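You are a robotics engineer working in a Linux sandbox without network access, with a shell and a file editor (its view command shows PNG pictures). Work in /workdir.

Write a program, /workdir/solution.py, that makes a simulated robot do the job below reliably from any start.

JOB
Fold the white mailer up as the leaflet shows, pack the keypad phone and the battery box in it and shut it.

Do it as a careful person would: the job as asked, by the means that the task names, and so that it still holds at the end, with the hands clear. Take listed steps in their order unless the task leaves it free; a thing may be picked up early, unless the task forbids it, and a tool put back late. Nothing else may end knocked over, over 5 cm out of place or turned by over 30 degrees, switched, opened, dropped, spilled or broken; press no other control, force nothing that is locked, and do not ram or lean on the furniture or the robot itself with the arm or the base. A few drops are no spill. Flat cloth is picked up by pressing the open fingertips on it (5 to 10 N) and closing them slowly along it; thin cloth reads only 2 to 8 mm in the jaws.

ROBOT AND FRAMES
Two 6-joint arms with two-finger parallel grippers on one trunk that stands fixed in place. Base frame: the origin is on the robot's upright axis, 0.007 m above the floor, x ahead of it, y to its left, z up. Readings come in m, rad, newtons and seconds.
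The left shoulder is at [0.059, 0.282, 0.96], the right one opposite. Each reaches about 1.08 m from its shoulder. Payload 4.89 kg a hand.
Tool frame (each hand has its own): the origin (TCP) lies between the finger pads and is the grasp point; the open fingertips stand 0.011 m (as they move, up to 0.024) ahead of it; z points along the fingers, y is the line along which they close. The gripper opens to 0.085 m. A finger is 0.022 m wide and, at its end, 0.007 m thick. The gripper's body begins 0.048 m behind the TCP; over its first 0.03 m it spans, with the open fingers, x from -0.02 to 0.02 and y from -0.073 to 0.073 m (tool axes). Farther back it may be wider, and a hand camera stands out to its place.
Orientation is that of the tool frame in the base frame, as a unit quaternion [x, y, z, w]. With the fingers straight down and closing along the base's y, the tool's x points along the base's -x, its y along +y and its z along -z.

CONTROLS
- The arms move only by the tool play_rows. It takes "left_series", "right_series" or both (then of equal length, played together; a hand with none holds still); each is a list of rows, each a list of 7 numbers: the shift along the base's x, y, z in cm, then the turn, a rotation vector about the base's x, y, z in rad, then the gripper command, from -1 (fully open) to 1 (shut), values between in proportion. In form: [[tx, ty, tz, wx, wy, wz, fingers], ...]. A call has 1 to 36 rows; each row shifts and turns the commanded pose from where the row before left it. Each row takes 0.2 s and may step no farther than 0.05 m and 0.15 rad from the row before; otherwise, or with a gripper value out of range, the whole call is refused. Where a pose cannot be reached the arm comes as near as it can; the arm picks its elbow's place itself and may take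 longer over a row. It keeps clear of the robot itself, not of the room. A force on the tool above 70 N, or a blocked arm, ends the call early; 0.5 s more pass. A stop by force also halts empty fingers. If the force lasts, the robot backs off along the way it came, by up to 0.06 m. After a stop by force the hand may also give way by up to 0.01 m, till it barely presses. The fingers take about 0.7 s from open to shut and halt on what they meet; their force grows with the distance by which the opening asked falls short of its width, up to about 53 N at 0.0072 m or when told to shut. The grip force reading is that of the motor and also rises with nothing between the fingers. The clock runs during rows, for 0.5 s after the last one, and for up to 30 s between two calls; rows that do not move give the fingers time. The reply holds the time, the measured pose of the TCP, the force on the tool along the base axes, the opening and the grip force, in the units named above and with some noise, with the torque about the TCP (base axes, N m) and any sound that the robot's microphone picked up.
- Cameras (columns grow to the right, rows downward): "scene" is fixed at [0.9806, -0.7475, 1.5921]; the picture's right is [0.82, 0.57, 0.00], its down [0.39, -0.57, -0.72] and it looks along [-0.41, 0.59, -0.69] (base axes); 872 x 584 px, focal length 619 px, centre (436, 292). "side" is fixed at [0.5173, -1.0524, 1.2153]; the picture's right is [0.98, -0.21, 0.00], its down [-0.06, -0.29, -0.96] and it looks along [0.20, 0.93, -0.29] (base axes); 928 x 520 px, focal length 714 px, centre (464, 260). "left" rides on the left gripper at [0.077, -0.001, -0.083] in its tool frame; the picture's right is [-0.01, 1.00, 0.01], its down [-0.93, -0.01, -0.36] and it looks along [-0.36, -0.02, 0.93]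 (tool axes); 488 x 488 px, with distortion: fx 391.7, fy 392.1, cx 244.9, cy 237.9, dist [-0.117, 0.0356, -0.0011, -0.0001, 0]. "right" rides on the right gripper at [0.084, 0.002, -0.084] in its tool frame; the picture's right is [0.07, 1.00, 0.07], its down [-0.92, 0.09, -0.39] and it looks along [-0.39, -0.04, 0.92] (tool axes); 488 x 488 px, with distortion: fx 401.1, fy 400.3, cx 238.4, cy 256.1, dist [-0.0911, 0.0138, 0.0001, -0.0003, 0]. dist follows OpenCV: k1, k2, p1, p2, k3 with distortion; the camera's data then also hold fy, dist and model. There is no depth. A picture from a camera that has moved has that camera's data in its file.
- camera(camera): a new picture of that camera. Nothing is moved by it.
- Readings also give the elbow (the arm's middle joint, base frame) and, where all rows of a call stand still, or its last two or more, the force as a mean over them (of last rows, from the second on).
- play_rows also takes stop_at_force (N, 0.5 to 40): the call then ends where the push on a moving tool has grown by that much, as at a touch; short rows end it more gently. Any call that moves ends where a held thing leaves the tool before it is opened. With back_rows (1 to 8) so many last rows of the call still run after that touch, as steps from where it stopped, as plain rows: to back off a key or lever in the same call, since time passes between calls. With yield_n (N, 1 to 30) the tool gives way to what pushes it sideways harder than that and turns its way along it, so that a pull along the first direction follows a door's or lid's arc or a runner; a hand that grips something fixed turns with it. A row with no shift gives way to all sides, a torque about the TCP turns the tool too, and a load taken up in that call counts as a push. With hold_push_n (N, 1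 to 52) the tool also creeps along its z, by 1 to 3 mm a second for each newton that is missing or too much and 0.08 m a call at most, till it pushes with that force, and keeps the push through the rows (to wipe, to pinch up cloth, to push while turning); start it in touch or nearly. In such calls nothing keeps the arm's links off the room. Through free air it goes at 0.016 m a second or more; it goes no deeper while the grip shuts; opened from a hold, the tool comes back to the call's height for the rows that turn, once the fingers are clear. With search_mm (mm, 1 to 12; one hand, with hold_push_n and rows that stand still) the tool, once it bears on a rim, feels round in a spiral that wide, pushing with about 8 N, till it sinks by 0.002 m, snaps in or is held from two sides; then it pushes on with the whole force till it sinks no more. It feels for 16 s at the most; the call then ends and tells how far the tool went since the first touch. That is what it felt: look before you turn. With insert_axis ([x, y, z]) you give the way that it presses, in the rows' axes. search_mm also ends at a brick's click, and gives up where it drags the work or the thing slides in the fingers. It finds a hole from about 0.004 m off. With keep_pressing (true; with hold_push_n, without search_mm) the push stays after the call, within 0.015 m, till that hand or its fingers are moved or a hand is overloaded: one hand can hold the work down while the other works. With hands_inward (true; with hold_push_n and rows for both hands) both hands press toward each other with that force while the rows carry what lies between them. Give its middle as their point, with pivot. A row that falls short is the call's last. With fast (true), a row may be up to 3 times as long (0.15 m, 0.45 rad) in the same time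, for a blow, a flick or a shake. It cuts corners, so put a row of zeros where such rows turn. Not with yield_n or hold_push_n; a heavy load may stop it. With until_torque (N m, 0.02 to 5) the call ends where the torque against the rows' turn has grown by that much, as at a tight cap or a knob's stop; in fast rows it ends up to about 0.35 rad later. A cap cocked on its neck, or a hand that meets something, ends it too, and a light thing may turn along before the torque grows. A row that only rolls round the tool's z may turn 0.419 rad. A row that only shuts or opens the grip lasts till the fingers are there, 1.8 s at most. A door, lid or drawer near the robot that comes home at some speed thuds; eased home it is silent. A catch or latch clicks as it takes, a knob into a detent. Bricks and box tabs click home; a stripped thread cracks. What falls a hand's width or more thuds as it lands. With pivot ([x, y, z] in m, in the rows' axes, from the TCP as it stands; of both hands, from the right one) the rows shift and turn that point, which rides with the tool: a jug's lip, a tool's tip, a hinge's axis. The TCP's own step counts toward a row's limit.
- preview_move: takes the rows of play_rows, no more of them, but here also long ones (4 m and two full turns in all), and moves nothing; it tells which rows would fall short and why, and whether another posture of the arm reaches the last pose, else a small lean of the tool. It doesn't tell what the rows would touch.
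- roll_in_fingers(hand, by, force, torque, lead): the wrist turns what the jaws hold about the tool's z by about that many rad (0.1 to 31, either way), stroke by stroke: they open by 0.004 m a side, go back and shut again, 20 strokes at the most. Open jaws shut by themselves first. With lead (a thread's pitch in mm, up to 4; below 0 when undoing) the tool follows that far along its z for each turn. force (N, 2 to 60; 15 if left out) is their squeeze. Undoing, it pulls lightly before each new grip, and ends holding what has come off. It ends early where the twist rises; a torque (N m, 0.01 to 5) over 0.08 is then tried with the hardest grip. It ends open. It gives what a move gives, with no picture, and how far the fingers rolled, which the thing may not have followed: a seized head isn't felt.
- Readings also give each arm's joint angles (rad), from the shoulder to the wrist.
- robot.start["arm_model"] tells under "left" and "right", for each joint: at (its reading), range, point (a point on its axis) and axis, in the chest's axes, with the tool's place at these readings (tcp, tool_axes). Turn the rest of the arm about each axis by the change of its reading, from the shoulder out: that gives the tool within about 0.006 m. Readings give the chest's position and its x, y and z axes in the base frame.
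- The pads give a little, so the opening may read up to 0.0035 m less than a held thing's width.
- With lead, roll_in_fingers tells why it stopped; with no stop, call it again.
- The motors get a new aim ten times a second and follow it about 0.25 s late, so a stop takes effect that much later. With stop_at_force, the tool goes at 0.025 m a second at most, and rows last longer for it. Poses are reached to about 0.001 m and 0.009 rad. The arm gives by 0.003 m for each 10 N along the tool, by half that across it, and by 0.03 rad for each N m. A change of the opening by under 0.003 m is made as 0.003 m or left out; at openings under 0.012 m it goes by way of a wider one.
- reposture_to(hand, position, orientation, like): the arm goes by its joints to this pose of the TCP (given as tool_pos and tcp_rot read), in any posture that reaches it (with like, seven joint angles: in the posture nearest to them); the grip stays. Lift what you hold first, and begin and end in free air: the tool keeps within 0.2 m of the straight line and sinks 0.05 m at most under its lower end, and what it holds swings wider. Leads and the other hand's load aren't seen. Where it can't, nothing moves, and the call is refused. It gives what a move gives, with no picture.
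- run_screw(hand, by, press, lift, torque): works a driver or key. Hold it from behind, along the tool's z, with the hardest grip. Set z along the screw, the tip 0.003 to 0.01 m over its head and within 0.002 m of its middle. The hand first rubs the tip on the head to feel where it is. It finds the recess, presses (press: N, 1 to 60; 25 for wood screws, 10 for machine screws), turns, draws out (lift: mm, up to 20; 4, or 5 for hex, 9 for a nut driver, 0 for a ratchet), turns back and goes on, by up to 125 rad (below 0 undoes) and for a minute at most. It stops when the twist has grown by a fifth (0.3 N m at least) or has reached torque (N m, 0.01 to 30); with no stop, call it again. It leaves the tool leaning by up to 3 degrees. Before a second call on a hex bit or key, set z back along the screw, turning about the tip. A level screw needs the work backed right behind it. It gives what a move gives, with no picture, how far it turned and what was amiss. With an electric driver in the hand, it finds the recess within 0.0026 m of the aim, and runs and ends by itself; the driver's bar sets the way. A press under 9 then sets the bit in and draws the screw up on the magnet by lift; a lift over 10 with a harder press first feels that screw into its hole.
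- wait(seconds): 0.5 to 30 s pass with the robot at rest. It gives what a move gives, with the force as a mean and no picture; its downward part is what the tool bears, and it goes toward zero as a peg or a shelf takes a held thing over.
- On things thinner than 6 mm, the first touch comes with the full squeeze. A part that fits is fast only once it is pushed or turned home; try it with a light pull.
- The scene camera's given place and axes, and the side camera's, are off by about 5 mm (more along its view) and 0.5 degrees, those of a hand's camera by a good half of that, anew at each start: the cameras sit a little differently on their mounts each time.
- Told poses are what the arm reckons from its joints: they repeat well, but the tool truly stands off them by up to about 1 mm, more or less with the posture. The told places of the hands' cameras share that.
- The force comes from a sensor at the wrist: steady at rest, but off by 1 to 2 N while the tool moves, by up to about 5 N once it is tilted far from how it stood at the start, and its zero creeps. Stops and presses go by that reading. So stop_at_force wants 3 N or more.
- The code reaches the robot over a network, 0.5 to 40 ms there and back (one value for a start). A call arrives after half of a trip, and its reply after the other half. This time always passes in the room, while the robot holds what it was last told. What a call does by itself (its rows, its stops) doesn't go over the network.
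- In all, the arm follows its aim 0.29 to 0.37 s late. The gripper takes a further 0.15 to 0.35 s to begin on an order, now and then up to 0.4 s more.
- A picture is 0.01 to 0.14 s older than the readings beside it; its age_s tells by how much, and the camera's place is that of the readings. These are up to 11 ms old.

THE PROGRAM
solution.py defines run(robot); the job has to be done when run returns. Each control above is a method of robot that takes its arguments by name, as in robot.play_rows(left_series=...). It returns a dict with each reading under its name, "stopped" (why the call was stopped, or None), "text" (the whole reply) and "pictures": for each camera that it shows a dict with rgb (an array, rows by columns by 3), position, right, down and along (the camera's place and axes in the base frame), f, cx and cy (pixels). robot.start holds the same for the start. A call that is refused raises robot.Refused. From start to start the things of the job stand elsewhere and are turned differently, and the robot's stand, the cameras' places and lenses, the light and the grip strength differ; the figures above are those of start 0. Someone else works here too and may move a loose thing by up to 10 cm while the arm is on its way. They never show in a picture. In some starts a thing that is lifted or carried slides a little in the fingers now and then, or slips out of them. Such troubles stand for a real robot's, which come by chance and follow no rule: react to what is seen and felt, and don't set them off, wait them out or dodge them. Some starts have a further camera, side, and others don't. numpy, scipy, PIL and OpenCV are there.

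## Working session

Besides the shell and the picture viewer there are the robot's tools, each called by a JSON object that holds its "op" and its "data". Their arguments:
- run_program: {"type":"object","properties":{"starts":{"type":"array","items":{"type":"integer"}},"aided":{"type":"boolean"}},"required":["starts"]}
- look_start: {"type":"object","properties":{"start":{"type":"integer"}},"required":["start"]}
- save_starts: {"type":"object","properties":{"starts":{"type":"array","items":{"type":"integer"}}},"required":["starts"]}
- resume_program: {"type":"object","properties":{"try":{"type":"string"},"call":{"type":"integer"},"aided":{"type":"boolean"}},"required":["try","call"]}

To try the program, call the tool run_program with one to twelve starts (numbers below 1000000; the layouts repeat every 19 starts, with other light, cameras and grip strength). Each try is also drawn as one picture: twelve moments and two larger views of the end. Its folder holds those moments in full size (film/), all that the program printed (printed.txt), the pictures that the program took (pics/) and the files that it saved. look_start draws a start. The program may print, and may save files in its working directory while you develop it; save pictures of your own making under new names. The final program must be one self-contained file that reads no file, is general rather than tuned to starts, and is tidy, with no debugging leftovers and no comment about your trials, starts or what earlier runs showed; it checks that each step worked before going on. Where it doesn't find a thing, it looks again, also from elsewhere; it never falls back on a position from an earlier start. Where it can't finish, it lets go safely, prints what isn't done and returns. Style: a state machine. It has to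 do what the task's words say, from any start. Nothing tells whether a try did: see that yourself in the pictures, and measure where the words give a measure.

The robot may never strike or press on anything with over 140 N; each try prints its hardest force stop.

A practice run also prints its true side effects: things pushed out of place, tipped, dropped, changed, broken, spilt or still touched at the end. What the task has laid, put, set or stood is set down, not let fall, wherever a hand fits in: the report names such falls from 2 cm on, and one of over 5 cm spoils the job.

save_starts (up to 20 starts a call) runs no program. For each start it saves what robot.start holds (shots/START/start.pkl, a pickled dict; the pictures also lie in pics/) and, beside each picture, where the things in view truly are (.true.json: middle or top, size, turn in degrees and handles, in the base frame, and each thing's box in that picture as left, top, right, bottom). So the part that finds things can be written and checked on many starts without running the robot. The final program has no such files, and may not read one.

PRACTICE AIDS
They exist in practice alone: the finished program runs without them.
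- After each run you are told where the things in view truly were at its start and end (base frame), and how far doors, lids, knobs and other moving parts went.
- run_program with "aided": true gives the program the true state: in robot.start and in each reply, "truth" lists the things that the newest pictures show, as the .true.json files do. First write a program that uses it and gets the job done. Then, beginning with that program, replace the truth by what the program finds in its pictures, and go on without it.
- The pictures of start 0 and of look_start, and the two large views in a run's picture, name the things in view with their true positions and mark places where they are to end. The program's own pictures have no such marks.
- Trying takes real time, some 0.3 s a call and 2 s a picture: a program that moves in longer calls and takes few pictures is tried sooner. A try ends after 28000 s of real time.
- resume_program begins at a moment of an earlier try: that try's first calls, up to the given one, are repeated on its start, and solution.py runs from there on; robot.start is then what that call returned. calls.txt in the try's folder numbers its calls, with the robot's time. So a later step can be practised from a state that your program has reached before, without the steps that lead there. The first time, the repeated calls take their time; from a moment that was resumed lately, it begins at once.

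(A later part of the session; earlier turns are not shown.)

{"op": "run_program", "data": {"starts": [0], "aided": true}}

```text
start 0: the program ran to its end; ended at 16 s after 18 calls; force stops 0; side effects: none; picture: runs/002_start0/film.png
truly, at the start (base frame, m): white mailer middle [0.677, 0.086, 0.734], turned -141.0 degrees; keypad phone middle [0.943, -0.157, 0.741], turned -34.0 degrees; white mailer inside top [0.68, 0.083, 0.736], turned -141.0 degrees; battery box middle [0.655, 0.3, 0.742], turned 172.0 degrees; white mailer left front ear middle [0.714, 0.222, 0.734], turned to -0.0 degrees (shut 90.0, open 0.0); white mailer front wall middle [0.625, 0.151, 0.734], turned to 0.0 degrees (shut 90.0, open 0.0); white mailer left outer wall middle [0.773, 0.164, 0.734], turned to -0.0 degrees (shut 90.0, open 0.0); white mailer left wall top middle [0.798, 0.185, 0.734], turned to 0.0 degrees (shut 90.0, open 0.0); white mailer left inner wall middle [0.823, 0.205, 0.734], turned to 0.0 degrees (shut 90.0, open 0.0); white mailer right front ear middle [0.537, 0.078, 0.734], turned to -0.0 degrees (shut 90.0, open 0.0); white mailer left back ear middle [0.817, 0.094, 0.734], turned to 0.0 degrees (shut 90.0, open 0.0); white mailer right outer wall middle [0.582, 0.009, 0.734], turned to -0.0 degrees (shut 90.0, open 0.0); white mailer back wall middle [0.73, 0.021, 0.734], turned to -0.0 degrees (shut 90.0, open 0.0); light switch rocker middle [0.899, 0.57, 1.185], turned to 7.0 degrees (shut -7.0, open 7.0); white mailer right wall top middle [0.557, -0.012, 0.734], turned to -0.0 degrees (shut 90.0, open 0.0); white mailer right inner wall middle [0.531, -0.032, 0.734], turned to -0.0 degrees (shut 90.0, open 0.0)
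truly, at the end (base frame, m): white mailer middle [0.677, 0.086, 0.734], turned -141.0 degrees; keypad phone middle [0.943, -0.157, 0.741], turned -34.0 degrees; white mailer inside top [0.68, 0.083, 0.736], turned -141.0 degrees; battery box middle [0.655, 0.3, 0.742], turned 172.0 degrees; white mailer left outer wall middle [0.773, 0.164, 0.734], turned to -0.0 degrees (shut 90.0, open 0.0); white mailer left wall top middle [0.798, 0.185, 0.734], turned to 0.0 degrees (shut 90.0, open 0.0); white mailer left front ear middle [0.714, 0.222, 0.734], turned to -0.0 degrees (shut 90.0, open 0.0); white mailer left back ear middle [0.817, 0.094, 0.734], turned to 0.0 degrees (shut 90.0, open 0.0); white mailer front wall middle [0.625, 0.151, 0.734], turned to 0.0 degrees (shut 90.0, open 0.0); white mailer back wall middle [0.73, 0.021, 0.734], turned to -0.0 degrees (shut 90.0, open 0.0); white mailer left inner wall middle [0.823, 0.205, 0.734], turned to 0.0 degrees (shut 90.0, open 0.0); white mailer left lid wing middle [0.862, 0.023, 0.734], turned to 0.0 degrees (shut 90.0, open 0.0); white mailer lid middle [0.782, -0.042, 0.734], turned to -0.0 degrees (shut 90.0, open 0.0); white mailer right outer wall middle [0.582, 0.009, 0.734], turned to -0.0 degrees (shut 90.0, open 0.0); white mailer right front ear middle [0.537, 0.078, 0.734], turned to -0.0 degrees (shut 90.0, open 0.0); white mailer right back ear middle [0.641, -0.049, 0.734], turned to 0.0 degrees (shut 90.0, open 0.0)
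truly, parts that move: white mailer left front ear turns from 90 (shut) to 0 (open) degrees: -0 at the start, -0 to -0 on the way, -0 at the end; white mailer front wall turns from 90 (shut) to 0 (open) degrees: 0 at the start, 0 to 0 on the way, 0 at the end; white mailer left outer wall turns from 90 (shut) to 0 (open) degrees: -0 at the start, -0 to -0 on the way, -0 at the end; white mailer left wall top turns from 90 (shut) to 0 (open) degrees: 0 at the start, 0 to 0 on the way, 0 at the end; white mailer left inner wall turns from 90 (shut) to 0 (open) degrees: 0 at the start, 0 to 0 on the way, 0 at the end; white mailer right front ear turns from 90 (shut) to 0 (open) degrees: -0 at the start, -0 to -0 on the way, -0 at the end; white mailer left back ear turns from 90 (shut) to 0 (open) degrees: 0 at the start, 0 to 0 on the way, 0 at the end; white mailer right outer wall turns from 90 (shut) to 0 (open) degrees: -0 at the start, -0 to -0 on the way, -0 at the end
[0.733, 0.751]}, {"name": "white mailer left outer wall", "centre": [0.773, 0.164, 0.734], "moves": "turns", "axis": [0.63, -0.78, 0.0], "pivot": [0.75, 0.145, 0.734], "now": -0.0, "shut_open": [90.0, 0.0]}, {"name": "white mailer left wall top", "centre": [0.798, 0.185, 0.734], "moves": "turns", "axis": [0.63, -0.78, 0.0], "pivot": [0.796, 0.182, 0.734], "now": 0.0, "shut_open": [90.0, 0.0]}, {"name": "white mailer left front ear", "centre": [0.714, 0.222, 0.734], "handles": [[0.73, 0.23, 0.734]], "moves": "turns", "axis": [0.63, -0.78, 0.0], "pivot": [0.694, 0.208, 0.734], "now": -0.0, "shut_open": [90.0, 0.0]}, {"name": "white mailer left back ear", "centre": [0.817, 0.094, 0.734], "handles": [[0.829, 0.109, 0.734]], "moves": "turns", "axis": [0.63, -0.78, 0.0], "pivot": [0.8, 0.078, 0.734], "now":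 0.0, "shut_open": [90.0, 0.0]}, {"name": "white mailer front wall", "centre": [0.625, 0.151, 0.734], "moves": "turns", "axis": [0.78, 0.63, 0.0], "pivot": [0.643, 0.128, 0.734], "now": 0.0, "shut_open": [90.0, 0.0]}, {"name": "white mailer back wall", "centre": [0.73, 0.021, 0.734], "moves": "turns", "axis": [-0.78, -0.63, 0.0], "pivot": [0.712, 0.044, 0.734], "now": -0.0, "shut_open": [90.0, 0.0]}, {"name": "white mailer left inner wall", "centre": [0.823, 0.205, 0.734], "handles": [[0.84, 0.218, 0.734]], "moves": "turns", "axis": [0.63, -0.78, 0.0], "pivot": [0.801, 0.187, 0.734], "now": 0.0, "shut_open": [90.0, 0.0]}, {"name": "white mailer left lid wing", "centre": [0.862, 0.023, 0.734], "handles": [[0.885, 0.027, 0.734]], "moves": "turns", "axis": [0.63, -0.78, 0.0], "pivot": [0.844, 0.011, 0.734], "now": 0.0, "shut_open": [90.0, 0.0]}, {"name": "white mailer lid", "centre": [0.782, -0.042, 0.734], "moves": "turns", "axis": [-0.78, -0.63, 0.0], "pivot": [0.749, -0.001, 0.734], "now": -0.0, "shut_open": [90.0, 0.0]}, {"name": "white mailer right outer wall", "centre": [0.582, 0.009, 0.734], "moves": "turns", "axis": [-0.63, 0.78, 0.0], "pivot": [0.605, 0.027, 0.734], "now": -0.0, "shut_open": [90.0, 0.0]}, {"name": "white mailer right front ear", "centre": [0.537, 0.078, 0.734], "handles": [[0.526, 0.064, 0.734]], "moves": "turns", "axis": [-0.63, 0.78, 0.0], "pivot": [0.555, 0.095, 0.734], "now": -0.0, "shut_open": [90.0, 0.0]}, {"name": "white mailer right back ear", "centre": [0.641, -0.049, 0.734], "handles": [[0.624, -0.058, 0.734]], "moves": "turns", "axis": [-0.63, 0.78, 0.0], "pivot": [0.661, -0.036, 0.734], "now": 0.0, "shut_open": [90.0, 0.0]}]
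```

```bash
cd /workdir; ls -R runs/002_start0 | head -70; cut -c1-400 runs/002_start0/printed.txt | head -40; cat runs/002_start0/calls.txt | cut -c1-200 | head
```

```text
runs/002_start0:
calls.txt
film
film.png
pics
printed.txt
snap0.pkl
snap1.pkl
snap2.pkl
snap3.pkl
snap4.pkl
snap5.pkl
snap6.pkl
snap7.pkl
snap8.pkl
solution.py

runs/002_start0/film:
00_0s.png
01_0s.png
02_6s.png
03_6s.png
04_6s.png
05_6s.png
06_11s.png
07_11s.png
08_11s.png
09_11s.png
10_16s.png
11_16s.png

runs/002_start0/pics:
000_left.json
000_left.png
000_right.json
000_right.png
000_scene.json
000_scene.png
000_side.json
000_side.png
002_left.json
002_left.png
004_left.json
004_left.png
007_left.json
007_left.png
009_left.json
009_left.png
011_left.json
011_left.png
014_left.json
014_left.png
016_left.json
016_left.png
018_left.json
018_left.png
020_left.json
020_left.png
/workdir/runs/002_start0 3.13.15 (main, Aug  5 2026, 12:25:43) [GCC 15.3.0]
['Refused', 'start']
t: 2.4
left_tool_pos: [0.7705, 0.1499, 1.0398]
left_tcp_rot: [-0.348, 0.888, 0.109, 0.278]
left_wrist_force: [-2.3, 0.8, -0.6]
left_torque: [-0.06, -0.28, -0.12]
left_width: 0.085
left_grasp_force: 0.0
left_joint angles: [0.349, 0.56, 0.0, 1.3, 2.168, 2.105, 1.012]
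left_elbow: [0.2701, 0.3361, 1.3198]
right_tool_pos: [0.4141, -0.5768, 1.1299]
right_tcp_rot: [0.0, 1.0, -0.001, 0.001]
right_wrist_force: [-0.2, 0.1, 0.3]
right_torque: [-0.02, -0.04, 0.01]
right_width: 0.085
right_grasp_force: 0.1
right_joint angles: [-0.77, -0.309, 0.0, 1.862, 1.555, 1.571, -0.77]
right_elbow: [-0.028, -0.3249, 1.365]
left joints allow a turn about the tool's z of: [4.014, -1.92]
chest position: [0.0, 0.0001, 0.9601]
chest axes: [[1.0, -0.0001, 0.0], [0.0001, 1.0, -0.0001], [0.0, 0.0001, 1.0]]
['stopped', 'text', 't', 'left_tool_pos', 'left_tcp_rot', 'left_wrist_force', 'left_torque', 'left_width', 'left_grasp_force', 'left_joint angles', 'left_elbow', 'right_tool_pos', 'right_tcp_rot', 'right_wrist_force', 'right_torque', 'right_width', 'right_grasp_force', 'right_joint angles', 'right_elbow', "left joints allow a turn about the tool's z of", 'chest position', 'chest axes', 'truth', 'p
[{"name": "white mailer", "centre": [0.677, 0.086, 0.734], "size": [0.186, 0.108, 0.003], "yaw": -141.0, "tilt": 0, "foot_top_z": [0.733, 0.736]}, {"name": "keypad phone", "centre": [0.943, -0.157, 0.741], "size": [0.048, 0.115, 0.017], "yaw": -34.0, "tilt": 0, "foot_top_z": [0.733, 0.75]}, {"name": "white mailer inside", "top": [0.68, 0.083, 0.736], "size": [0.142, 0.081], "yaw": -141.0}, {"name"
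t: 3.8
left_tool_pos: [0.8409, 0.2106, 1.0196]
left_tcp_rot: [-0.348, 0.888, 0.111, 0.28]
left_wrist_force: [-2.4, 0.3, -1.6]
left_torque: [0.05, -0.34, -0.11]
left_width: 0.085
left_grasp_force: 0.1
left_joint angles: [0.241, 0.667, 0.0, 1.194, 2.227, 2.07, 0.894]
left_elbow: [0.314, 0.3509, 1.2939]
right_tool_pos: [0.4142, -0.5766, 1.1299]
right_tcp_rot: [0.0, 1.0, -0.001, 0.001]
right_wrist_force: [0.6, 0.4, 0.0]
right_torque: [-0.06, 0.07, 0.0]
right_width: 0.085
right_grasp_force: 0.0
right_joint angles: [-0.77, -0.309, 0.0, 1.862, 1.555, 1.571, -0.77]
1 2.4 s play_rows
2 2.5 s camera
3 3.8 s play_rows
4 3.8 s camera
5 5.9 s play_rows
6 5.9 s camera
7 8.4 s play_rows
8 8.4 s camera
9 9.9 s play_rows
10 9.9 s camera
```

View /workdir/runs/002_start0/film.png

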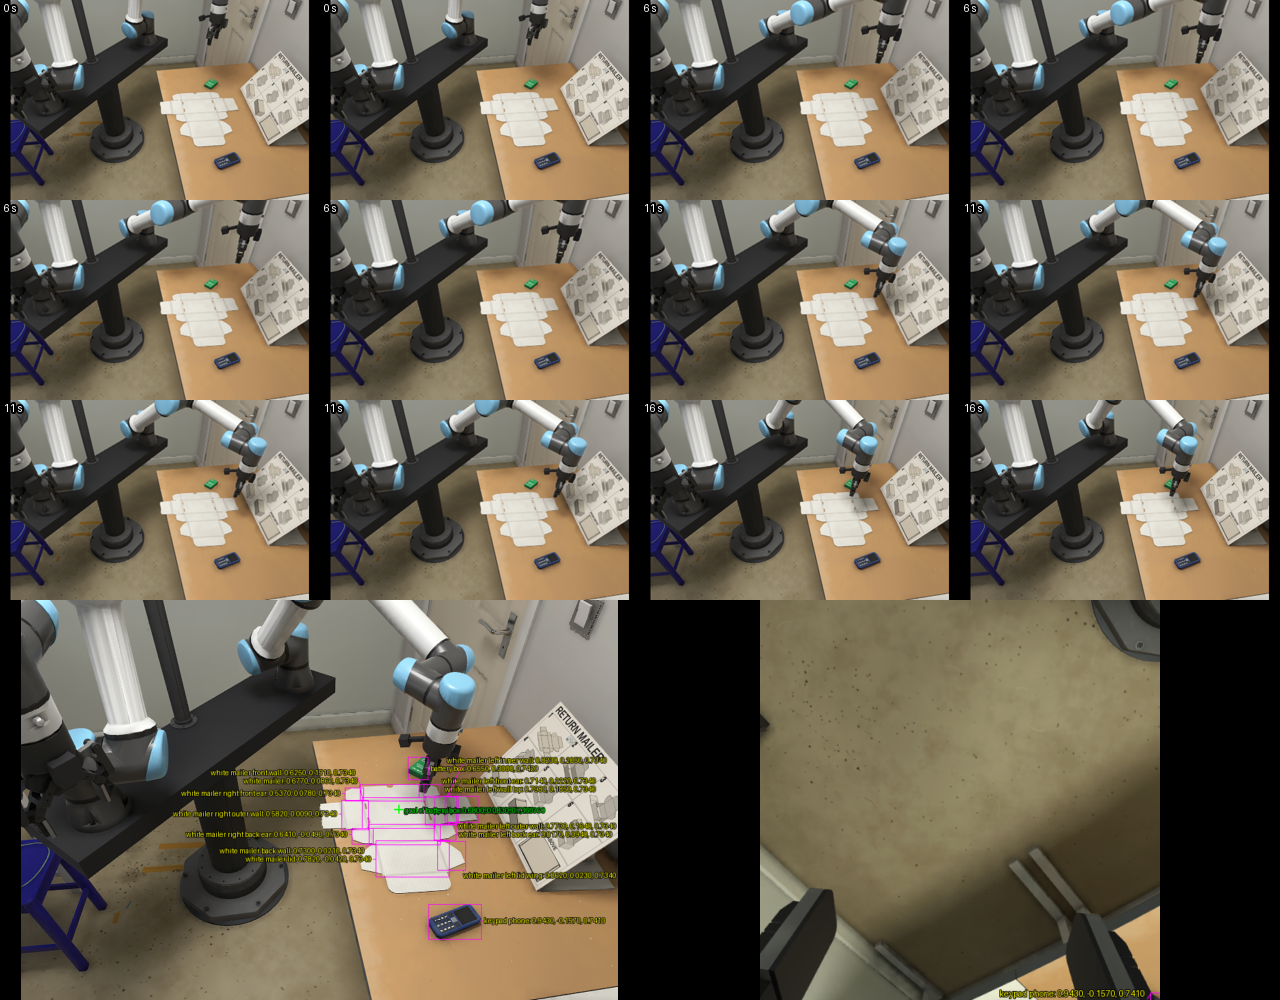

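```bash
cd /workdir; cat > mont.py <<'EOF'
import sys
from PIL import Image, ImageDraw
def mont(files,out,cols=3,scale=1.0,crop=None):
    ims=[Image.open(f).convert('RGB') for f in files]
    if crop: ims=[i.crop(crop) for i in ims]
    ims=[i.resize((int(i.width*scale),int(i.height*scale)),Image.LANCZOS) for i in ims]
    w=max(i.width for i in ims);h=max(i.height for i in ims)
    rows=(len(ims)+cols-1)//cols
    W=Image.new('RGB',(w*cols,h*rows))
    for j,(i,f) in enumerate(zip(ims,files)):
        ImageDraw.Draw(i).text((3,3),f.split('/')[-1],fill=(255,0,0))
        W.paste(i,((j%cols)*w,(j//cols)*h))
    W.save(out)
if __name__=='__main__':
    a=sys.argv[1:]
    crop=None
    if ',' in a[2]: crop=tuple(map(int,a[2].split(','))); a.pop(2)
    mont(a[2:],'/workdir/v/o.png',int(a[0]),float(a[1]),crop)
EOF
python3 mont.py 2 1.8 runs/002_start0/pics/00[24]_left.png; cp v/o.png v/o1.png; python3 mont.py 3 1.2 runs/002_start0/pics/00[79]_left.png runs/002_start0/pics/01[1468]_left.png
```

```text
(no output)
```

View /workdir/v/o1.png

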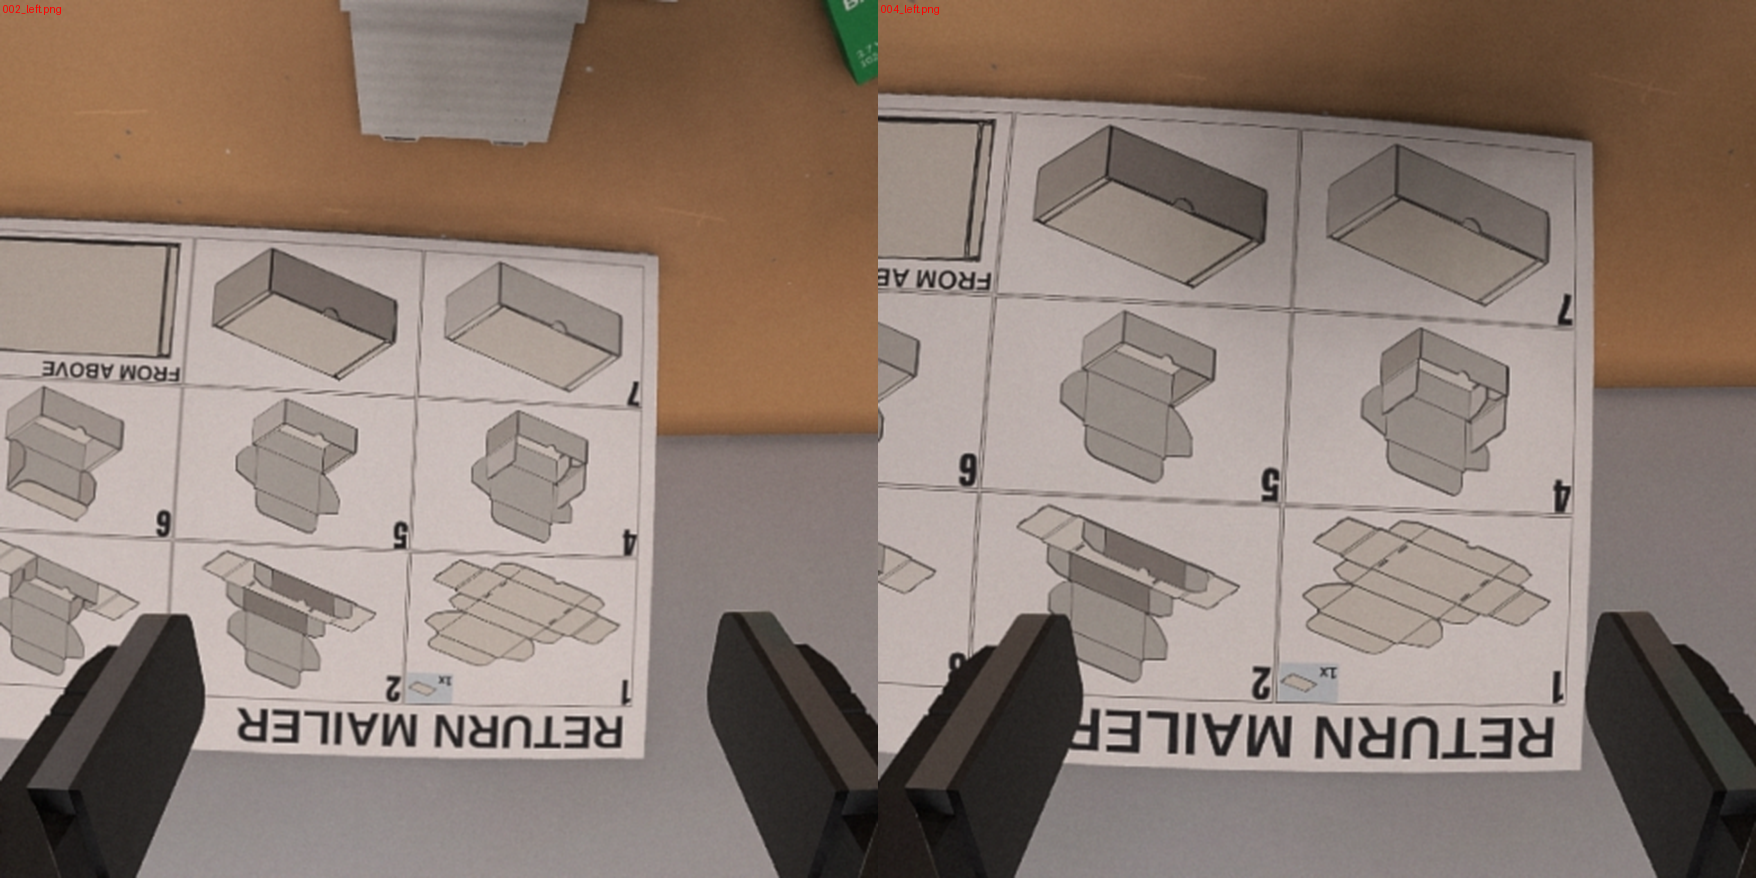

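View /workdir/v/o.png

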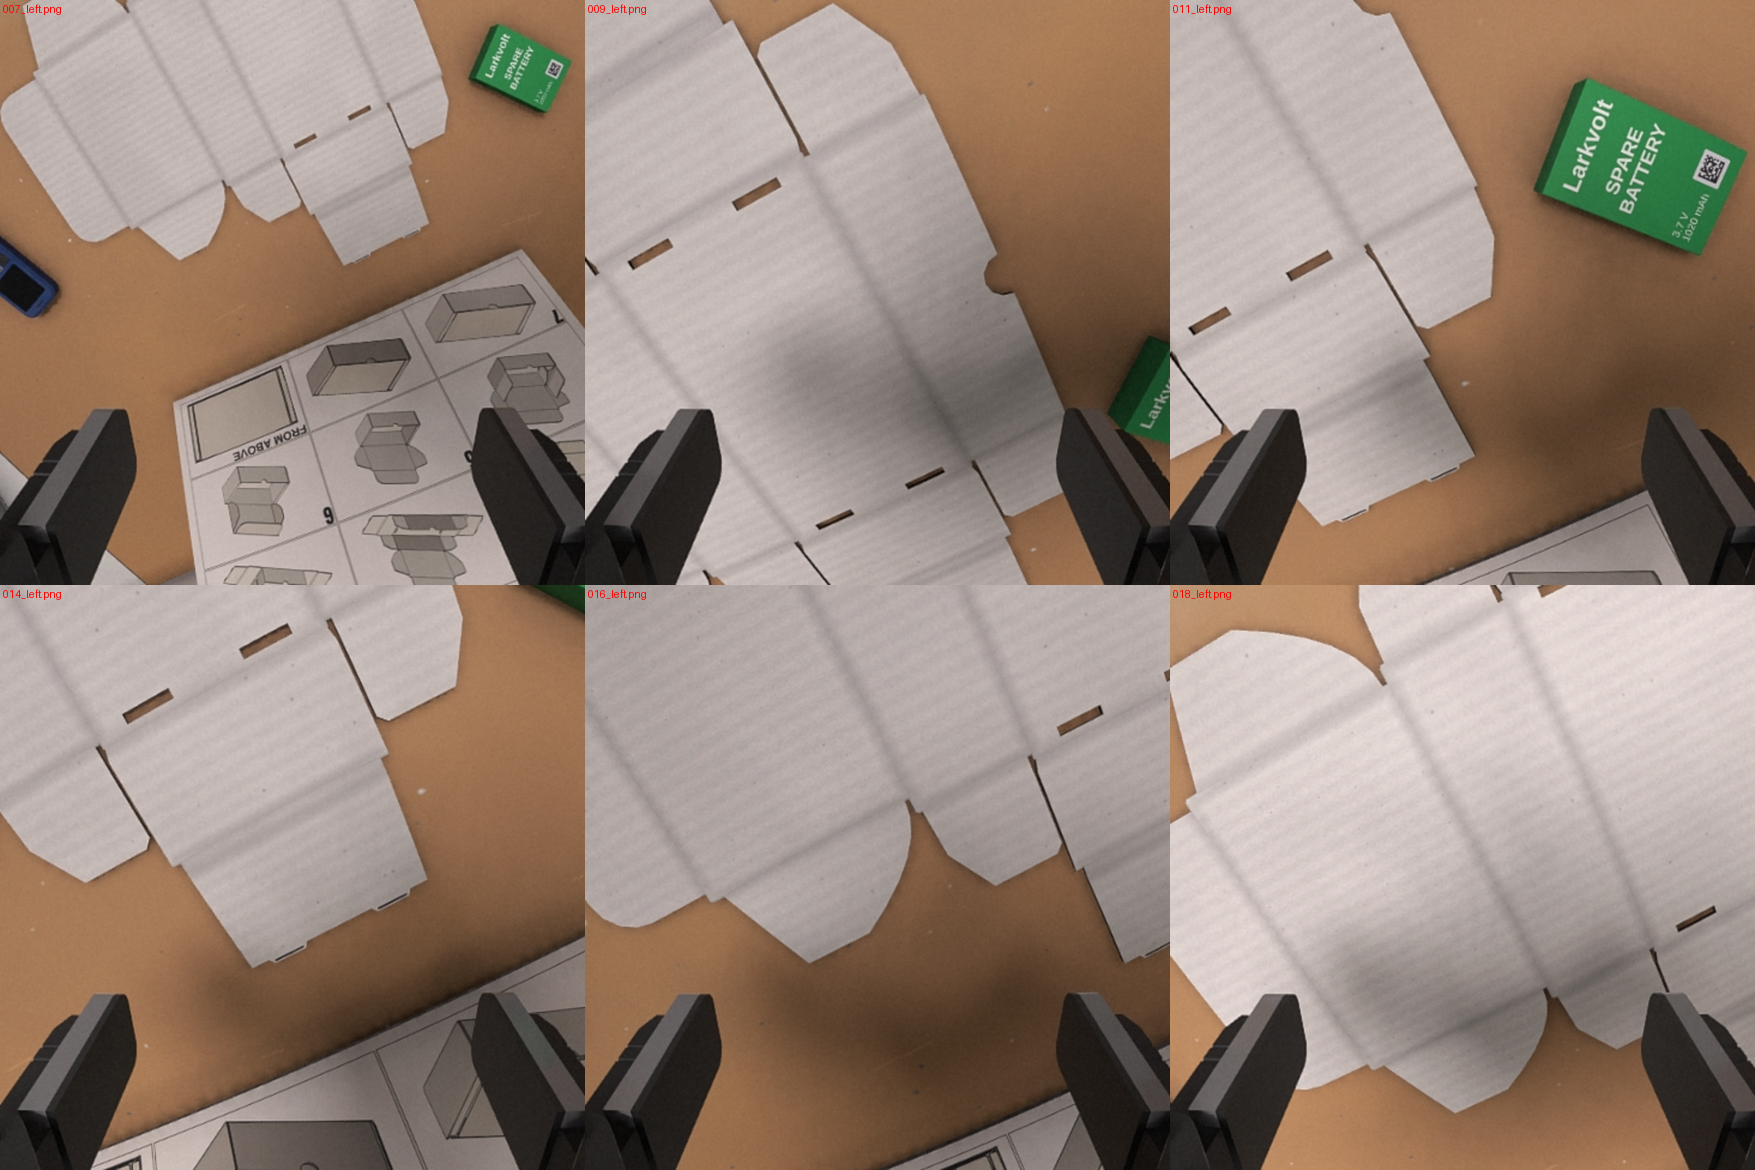

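```bash
cd /workdir; cat > vis.py <<'EOF'
import numpy as np, cv2, json, pickle
from PIL import Image
def load(path):
    c=json.load(open(path[:-4]+'.json')); c['rgb']=np.array(Image.open(path).convert('RGB')); return c
def project(c,P):
    P=np.asarray(P,float)-np.array(c['position'])
    x=P@np.array(c['right']);y=P@np.array(c['down']);z=P@np.array(c['along'])
    z=np.maximum(z,1e-4); x=x/z;y=y/z
    if 'dist' in c:
        k1,k2,p1,p2,k3=c['dist']; r2=np.minimum(x*x+y*y,2.0); g=1+k1*r2+k2*r2*r2+k3*r2**3
        x,y=x*g+2*p1*x*y+p2*(r2+2*x*x),y*g+p1*(r2+2*y*y)+2*p2*x*y
    return np.stack([c['f']*x+c['cx'],c.get('fy',c['f'])*y+c['cy']],-1)
def ortho(c,o,yaw,xr,yr,res):
    xs=np.arange(xr[0],xr[1],res);ys=np.arange(yr[1],yr[0],-res)
    X,Y=np.meshgrid(xs,ys);cs,sn=np.cos(yaw),np.sin(yaw)
    P=np.stack([o[0]+cs*X-sn*Y,o[1]+sn*X+cs*Y,o[2]+0*X],-1)
    uv=project(c,P).astype(np.float32)-0.5
    return cv2.remap(c['rgb'],uv[...,0],uv[...,1],cv2.INTER_CUBIC)
def grid(im,xr,yr,res,step=0.01):
    im=im.copy(); ov=im.copy()
    for k in range(int(np.ceil(xr[0]/step)),int(xr[1]/step)+1):
        u=int(round((k*step-xr[0])/res)); cv2.line(ov,(u,0),(u,im.shape[0]),(0,0,255) if k%5 else (255,0,0),1)
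    for k in range(int(np.ceil(yr[0]/step)),int(yr[1]/step)+1):
        v=int(round((yr[1]-k*step)/res)); cv2.line(ov,(0,v),(im.shape[1],v),(0,0,255) if k%5 else (255,0,0),1)
    im=cv2.addWeighted(im,0.7,ov,0.3,0)
    for k in range(int(np.ceil(xr[0]/step)),int(xr[1]/step)+1):
        if k%2==0: cv2.putText(im,str(round(k*step*1000)),(int((k*step-xr[0])/res)+1,12),0,0.4,(0,255,255))
    for k in range(int(np.ceil(yr[0]/step)),int(yr[1]/step)+1):
        if k%2==0: cv2.putText(im,str(round(k*step*1000)),(1,int((yr[1]-k*step)/res)-1),0,0.4,(0,255,255))
    return im
EOF
python3 -c "
from vis import *
o=(0.677,0.086,0.736);yaw=np.radians(-141)
xr=(-0.24,0.02);yr=(-0.13,0.29);res=0.0003
ims=[]
for n in ['007','014','016','011']:
    c=load(f'runs/002_start0/pics/{n}_left.png'); ims.append(ortho(c,o,yaw,xr,yr,res))
m=ims[3].copy(); m[:1130]=ims[1][:1130]; m[:750]=ims[2][:750]
Image.fromarray(np.hstack([grid(ims[0],xr,yr,res),grid(m,xr,yr,res)])).save('v/o.png')
import glob
acc={}
for i in range(19):
    T={}
    for f in glob.glob(f'shots/{i}/pics/*.true.json'):
        for t in json.load(open(f))['things']: T[t['name']]=t
    m=T['white mailer'];y=np.radians(m['yaw']);R=np.array([[np.cos(y),np.sin(y)],[-np.sin(y),np.cos(y)]])
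    for n,t in T.items():
        if 'pivot' in t and 'mailer' in n:
            acc.setdefault(n,[]).append(np.r_[R@(np.array(t['pivot'][:2])-m['centre'][:2]),R@(np.array(t['centre'][:2])-m['centre'][:2]),R@(np.array(t.get('handles',[m['centre']])[0][:2])-m['centre'][:2]),R@t['axis'][:2]/1000])
for n,a in acc.items(): print(n,len(a),np.round(np.mean(a,0)*1000,1))
"
```

```text
white mailer left front ear 13 [ -89.7  -84.4 -113.4  -82.4 -131.6  -78.3   -0.     1. ]
white mailer front wall 14 [  0.3 -54.1   0.3 -83.2   0.    0.   -1.   -0. ]
white mailer left outer wall 15 [ -93.5   -0.2 -123.    -0.3    0.     0.    -0.     1. ]
white mailer left wall top 15 [-152.3   -0.4 -155.8   -0.5    0.     0.    -0.     1. ]
white mailer left inner wall 13 [-159.    -0.4 -188.1   -0.3 -209.5   -0.3   -0.     1. ]
white mailer right front ear 12 [ 90.1 -83.9 113.9 -81.9 132.1 -78.    0.   -1. ]
white mailer left back ear 16 [ -90.    84.2 -113.7   82.  -131.8   78.2   -0.     1. ]
white mailer right outer wall 14 [ 93.3   0.3 123.1   0.3   0.    0.    0.   -1. ]
white mailer back wall 14 [-0.2 54.  -0.2 83.6  0.   0.   1.   0. ]
white mailer right wall top 11 [152.3   0.5 155.8   0.5   0.    0.    0.   -1. ]
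white mailer right inner wall 11 [ 1.591e+02  2.000e-01  1.881e+02  3.000e-01  2.095e+02  2.000e-01
  0.000e+00 -1.000e+00]
white mailer left lid wing 12 [ -82.   163.7 -103.8  165.8 -124.2  176.7   -0.     1. ]
white mailer tuck flap 13 [ -0.4 217.6  -0.5 243.7  -0.5 261.9   1.    0. ]
white mailer lid 13 [ -0.2 113.   -0.2 165.5   0.    0.    1.    0. ]
white mailer right lid wing 10 [ 81.7 163.9 103.2 166.2 123.7 177.2   0.   -1. ]
white mailer right back ear 12 [ 89.7  84.5 113.3  82.4 131.6  78.8   0.   -1. ]
```

View /workdir/v/o.png

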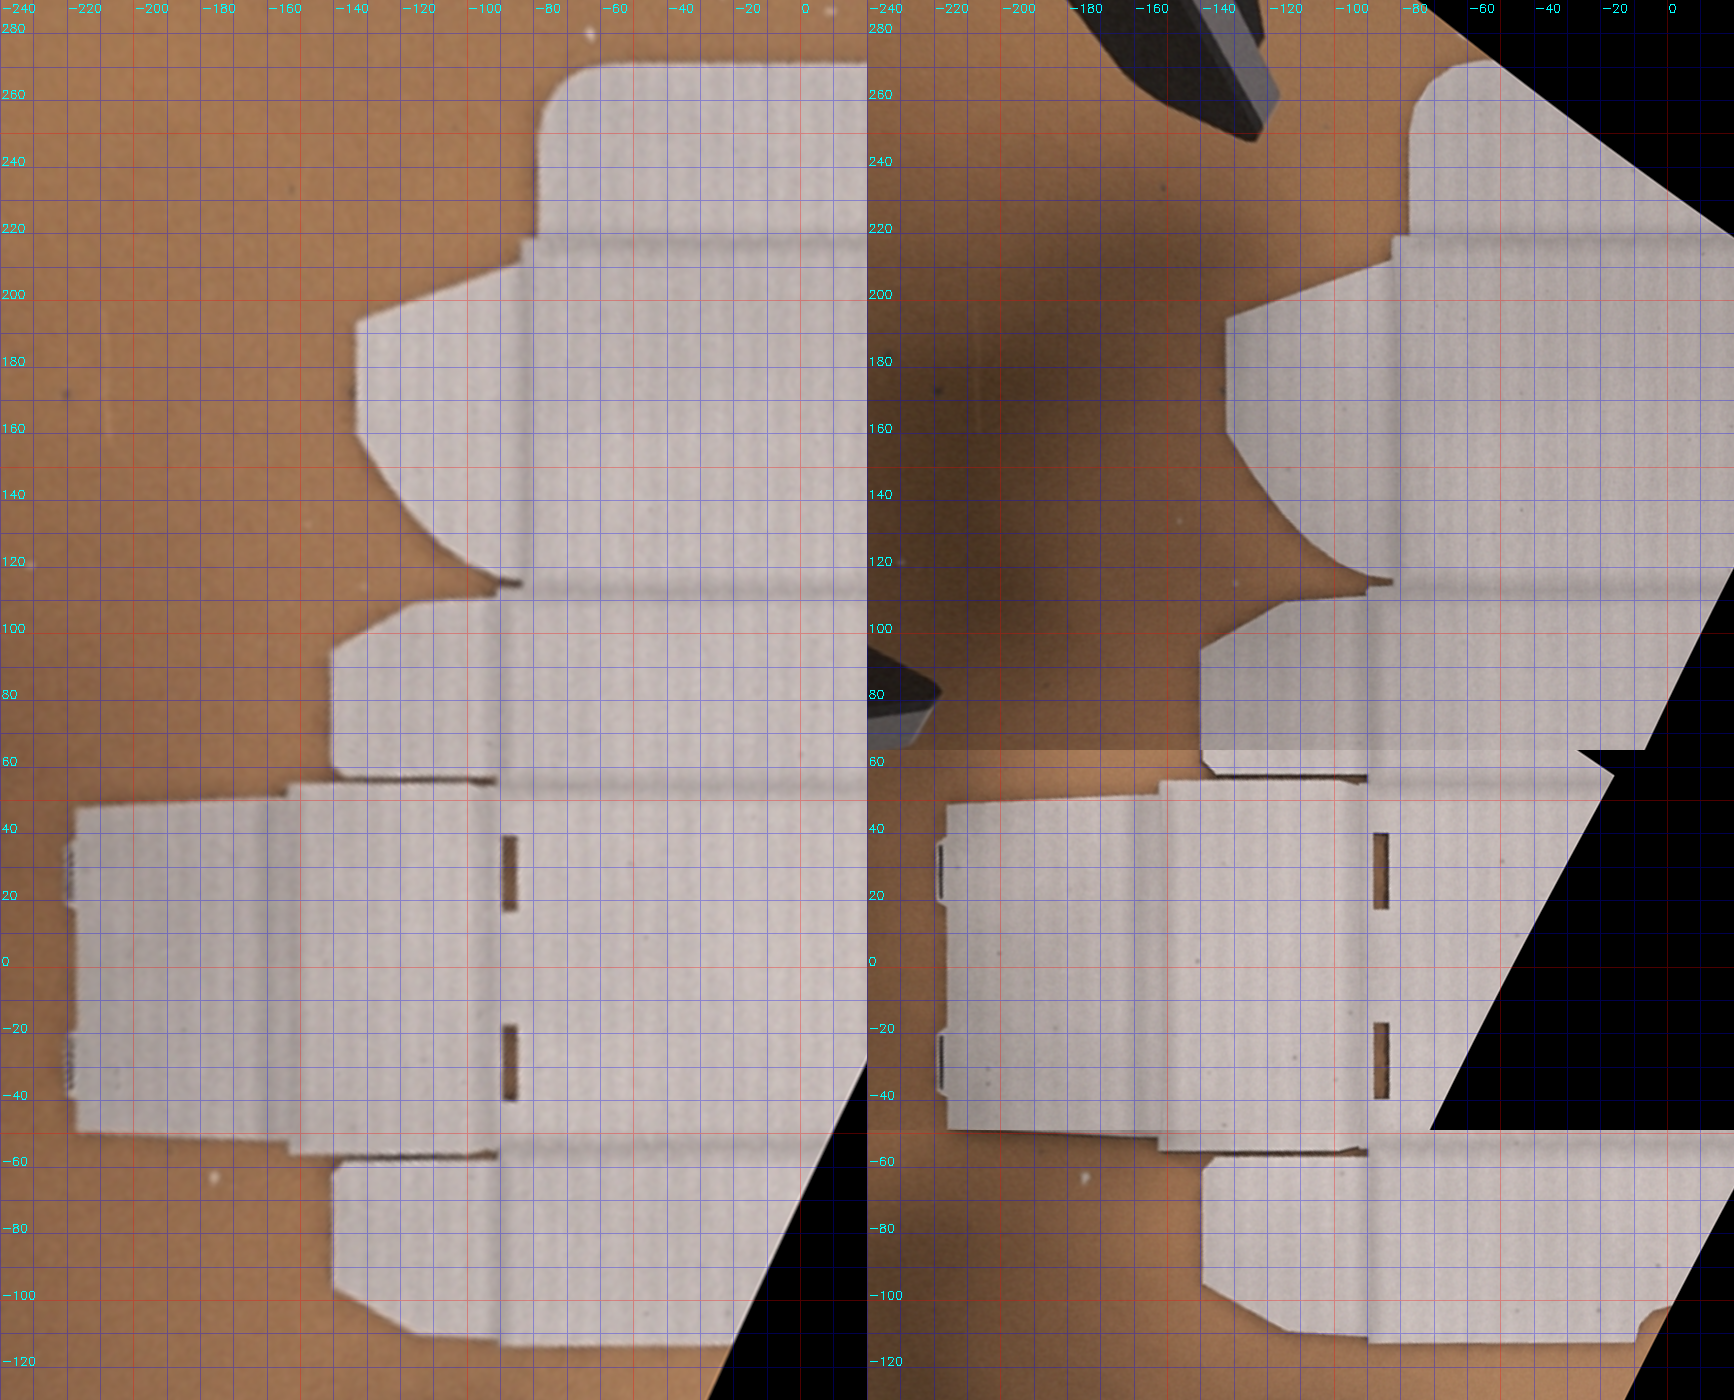

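```bash
cd /workdir; grep -E "^left_tool_pos|^left_tcp" runs/002_start0/printed.txt | paste - -
cat > dev.py <<'EOF'
import numpy as np, pickle, json
from scipy.spatial.transform import Rotation as Rot
def U(v): v=np.array(v,float); return v/np.linalg.norm(v)
def frame(z,x):
    z=U(z); x=np.array(x,float); x=U(x-z*(x@z)); return Rot.from_matrix(np.c_[x,np.cross(z,x),z])
def tipahead(w):
    return np.interp(w,[0,0.02,0.04,0.06,0.085],[0.024,0.0238,0.022,0.0185,0.011])
SHORT={'front wall':'F','back wall':'B','lid':'L','tuck flap':'T','left front ear':'lfe','right front ear':'rfe','left back ear':'lbe','right back ear':'rbe','left outer wall':'lo','right outer wall':'ro','left wall top':'lt','right wall top':'rt','left inner wall':'li','right inner wall':'ri','left lid wing':'lw','right lid wing':'rw'}
class Dev:
    def __init__(s,robot):
        s.r=robot; s.last=robot.start; s.T={}; s.take(robot.start)
        s.cur={}; s.w={}
        for h in('left','right'): s.sync(h); s.w[h]=s.last[h+'_width'] if s.last[h+'_width']>0.005 else 0
    def sync(s,h): s.cur[h]=(np.array(s.last[h+'_tool_pos']),Rot.from_quat(s.last[h+'_tcp_rot']))
    def take(s,r):
        if 'left_tool_pos' in r: s.last=r
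        s.fresh={t['name']:t for t in r.get('truth',[])}; s.T.update(s.fresh)
    def setframe(s,z=None):
        m=s.T['white mailer']; s.o=np.array([*m['centre'][:2],m['foot_top_z'][0] if z is None else z]); s.R=Rot.from_euler('z',m['yaw'],degrees=True)
    def W(s,p): return s.o+s.R.apply(np.array(p)/1000)
    def M(s,p): return s.R.inv().apply(np.array(p)-s.o)*1000
    def pose(s,tip,z=(0,0,-1),x=(1,0,0),w=0):
        R=s.R*frame(z,x); return (s.W(tip)-R.apply([0,0,tipahead(w/1000)]),R,w/1000)
    def tip(s,h):
        R=Rot.from_quat(s.last[h+'_tcp_rot']); return s.M(np.array(s.last[h+'_tool_pos'])+R.apply([0,0,tipahead(s.last[h+'_width'])]))
    def rows(s,h,poses,v,wv):
        p0,R0=s.cur[h]; w0=s.w[h]; out=[]
        for p,R,w in poses:
            d=p-p0; a=(R*R0.inv()).as_rotvec(); n=int(max(np.linalg.norm(d)/(v*.2),np.linalg.norm(a)/(wv*.2)))+1
            out+=[[*map(float,d/n*100),*map(float,a/n),float(np.clip(1-2*(w0+(w-w0)*(k+1)/n)/0.085,-1,1))] for k in range(n)]
            p0,R0,w0=p,R,w
        s.cur[h]=(p0,R0); s.w[h]=w0
        return out
    def go(s,h,*poses,v=0.2,wv=0.7,still=0,tag='',**kw):
        rows=s.rows(h,poses,v,wv); rows+=[[0]*6+[float(1-2*s.w[h]/0.085)]]*still
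        for i in range(0,len(rows),36):
            r=s.r.play_rows(**{h+'_series':rows[i:i+36]},**kw); s.take(r)
            if r['stopped'] or 'hold_push_n' in kw: s.sync(h)
            if r['stopped']: break
        s.log(h,tag); return r
    def log(s,h,tag=''):
        r=s.last; f=s.R.inv().apply(r[h+'_wrist_force']); m=s.T['white mailer']
        ang=' '.join(f"{v}={s.fresh['white mailer '+k]['now']:.0f}" for k,v in SHORT.items() if 'white mailer '+k in s.fresh and abs(s.fresh['white mailer '+k]['now'])>0.5)
        extra=[l for l in r['text'].split('\n') if not l.startswith(('left','right','chest','t:'))]
        dy=(m['yaw']-s.R.as_euler('zyx',degrees=True)[0]+180)%360-180
        print(f"{r['t']:.0f} {tag} {h[0]} tip{np.round(s.tip(h),1)} w{r[h+'_width']*1000:.0f} F{np.round(f,1)} box{np.round(s.M(m['centre'])).astype(int)} {dy:.0f}/{m['tilt']} | {ang}",*[e[:110] for e in extra])
    def cam(s,c):
        r=s.r.camera(camera=c); s.take(r); return r['pictures'][c]
    def wait(s,t,h='right'):
        s.take(s.r.wait(seconds=t)); s.log(h,'wait')
EOF
cat > solution.py <<'EOF'
import sys; sys.path.insert(0,'/workdir')
from dev import *
def run(robot):
    d=Dev(robot); d.setframe(); P=d.pose
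    # gripper shape: right hand seen by left camera
    d.go('right',P((100,0,200),x=(0,-1,0),w=0),still=5)
    d.go('left',P((-100,0,200),z=(1,0,0.2),x=(0,0,1),w=85),still=2); d.cam('left')
    d.go('right',P((100,0,200),x=(0,-1,0),w=40),still=6); d.cam('left')
    d.go('right',P((100,0,200),x=(0,-1,0),w=85),still=6); d.cam('left')
    d.go('right',P((100,0,200),x=(1,0,0),w=85),still=6); d.cam('left')
    d.go('right',P((100,0,200),x=(1,0,0),w=40),still=6); d.cam('left')
    d.go('right',P((100,0,200),x=(1,0,0),w=0),still=6); d.cam('left')
    zl=(np.sin(.6),0,-np.cos(.6))
    d.go('left',P((-100,0,200),z=zl,x=(0,-1,0),w=0))
    for w in (0,20,40,60,85):
        d.go('right',P((40,0,12),x=(0,-1,0),w=w),still=5)
        d.go('right',P((40,0,-5),x=(0,-1,0),w=w),v=0.004,stop_at_force=4,tag='touch'); d.wait(0.5)
    d.go('right',P((40,0,20),x=(0,-1,0),w=85))
    d.go('right',P((50,-135,10),x=(0,-1,0),w=0),still=3)
    d.go('right',P((50,-135,-8),x=(0,-1,0),w=0),v=0.004,stop_at_force=4,tag='table'); d.wait(0.5)
    z0=d.tip('right')[2]
    d.go('right',P((50,-135,z0+1.0),x=(0,-1,0),w=0),still=2)
    d.go('left',P((-20,0,15),z=zl,x=(0,-1,0),w=0))
    d.go('left',P((-20,0,-5),z=zl,x=(0,-1,0),w=0),v=0.005,stop_at_force=20,tag='hold'); d.wait(0.5,'left')
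    for y in (-126,-125,-124,-123.5,-123,-122.5):
        d.go('right',P((50,y,z0+1.0),x=(0,-1,0),w=0),v=0.02,still=2)
    d.cam('scene')
    for a in (3,6,10,15,20,30,40,50,60):
        r=np.radians(a)
        d.go('right',P((50,-54-11-57.5*np.cos(r),z0+1+52*np.sin(r)),x=(0,-1,0),w=0),v=0.02,still=2,tag=f'a{a}')
    d.cam('scene')
    for a in (60,90,110,130,150):
        r=np.radians(a)
        d.go('right',P((50,-54-11+45*-np.cos(r)-1.5*np.sin(r),z0+1.5+45*np.sin(r)),x=(0,-1,0),w=0),v=0.04,still=3,tag=f'a{a}')
        d.go('right',P((50,-130,z0+45*np.sin(r)+ (40 if a>100 else 0)),x=(0,-1,0),w=0),v=0.05,still=3,tag='rel')
        d.wait(5)
        d.go('right',P((50,-130,z0+35),x=(0,-1,0),w=0))
    d.cam('scene')
EOF
```

```text
left_tool_pos: [0.7705, 0.1499, 1.0398]	left_tcp_rot: [-0.348, 0.888, 0.109, 0.278]
left_tool_pos: [0.8409, 0.2106, 1.0196]	left_tcp_rot: [-0.348, 0.888, 0.111, 0.28]
left_tool_pos: [0.8118, 0.0989, 1.1095]	left_tcp_rot: [-0.111, 0.993, 0.035, -0.001]
left_tool_pos: [0.6316, 0.1093, 0.8597]	left_tcp_rot: [-0.11, 0.992, 0.04, -0.044]
left_tool_pos: [0.7318, 0.2289, 0.8598]	left_tcp_rot: [-0.11, 0.992, 0.04, -0.045]
left_tool_pos: [0.831, 0.1891, 0.8595]	left_tcp_rot: [-0.11, 0.992, 0.041, -0.045]
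left_tool_pos: [0.8574, 0.0377, 0.8591]	left_tcp_rot: [-0.11, 0.992, 0.04, -0.043]
left_tool_pos: [0.7677, -0.0119, 0.8597]	left_tcp_rot: [-0.11, 0.992, 0.041, -0.043]
left_tool_pos: [0.7271, 0.128, 0.8592]	left_tcp_rot: [-0.11, 0.992, 0.039, -0.044]
```

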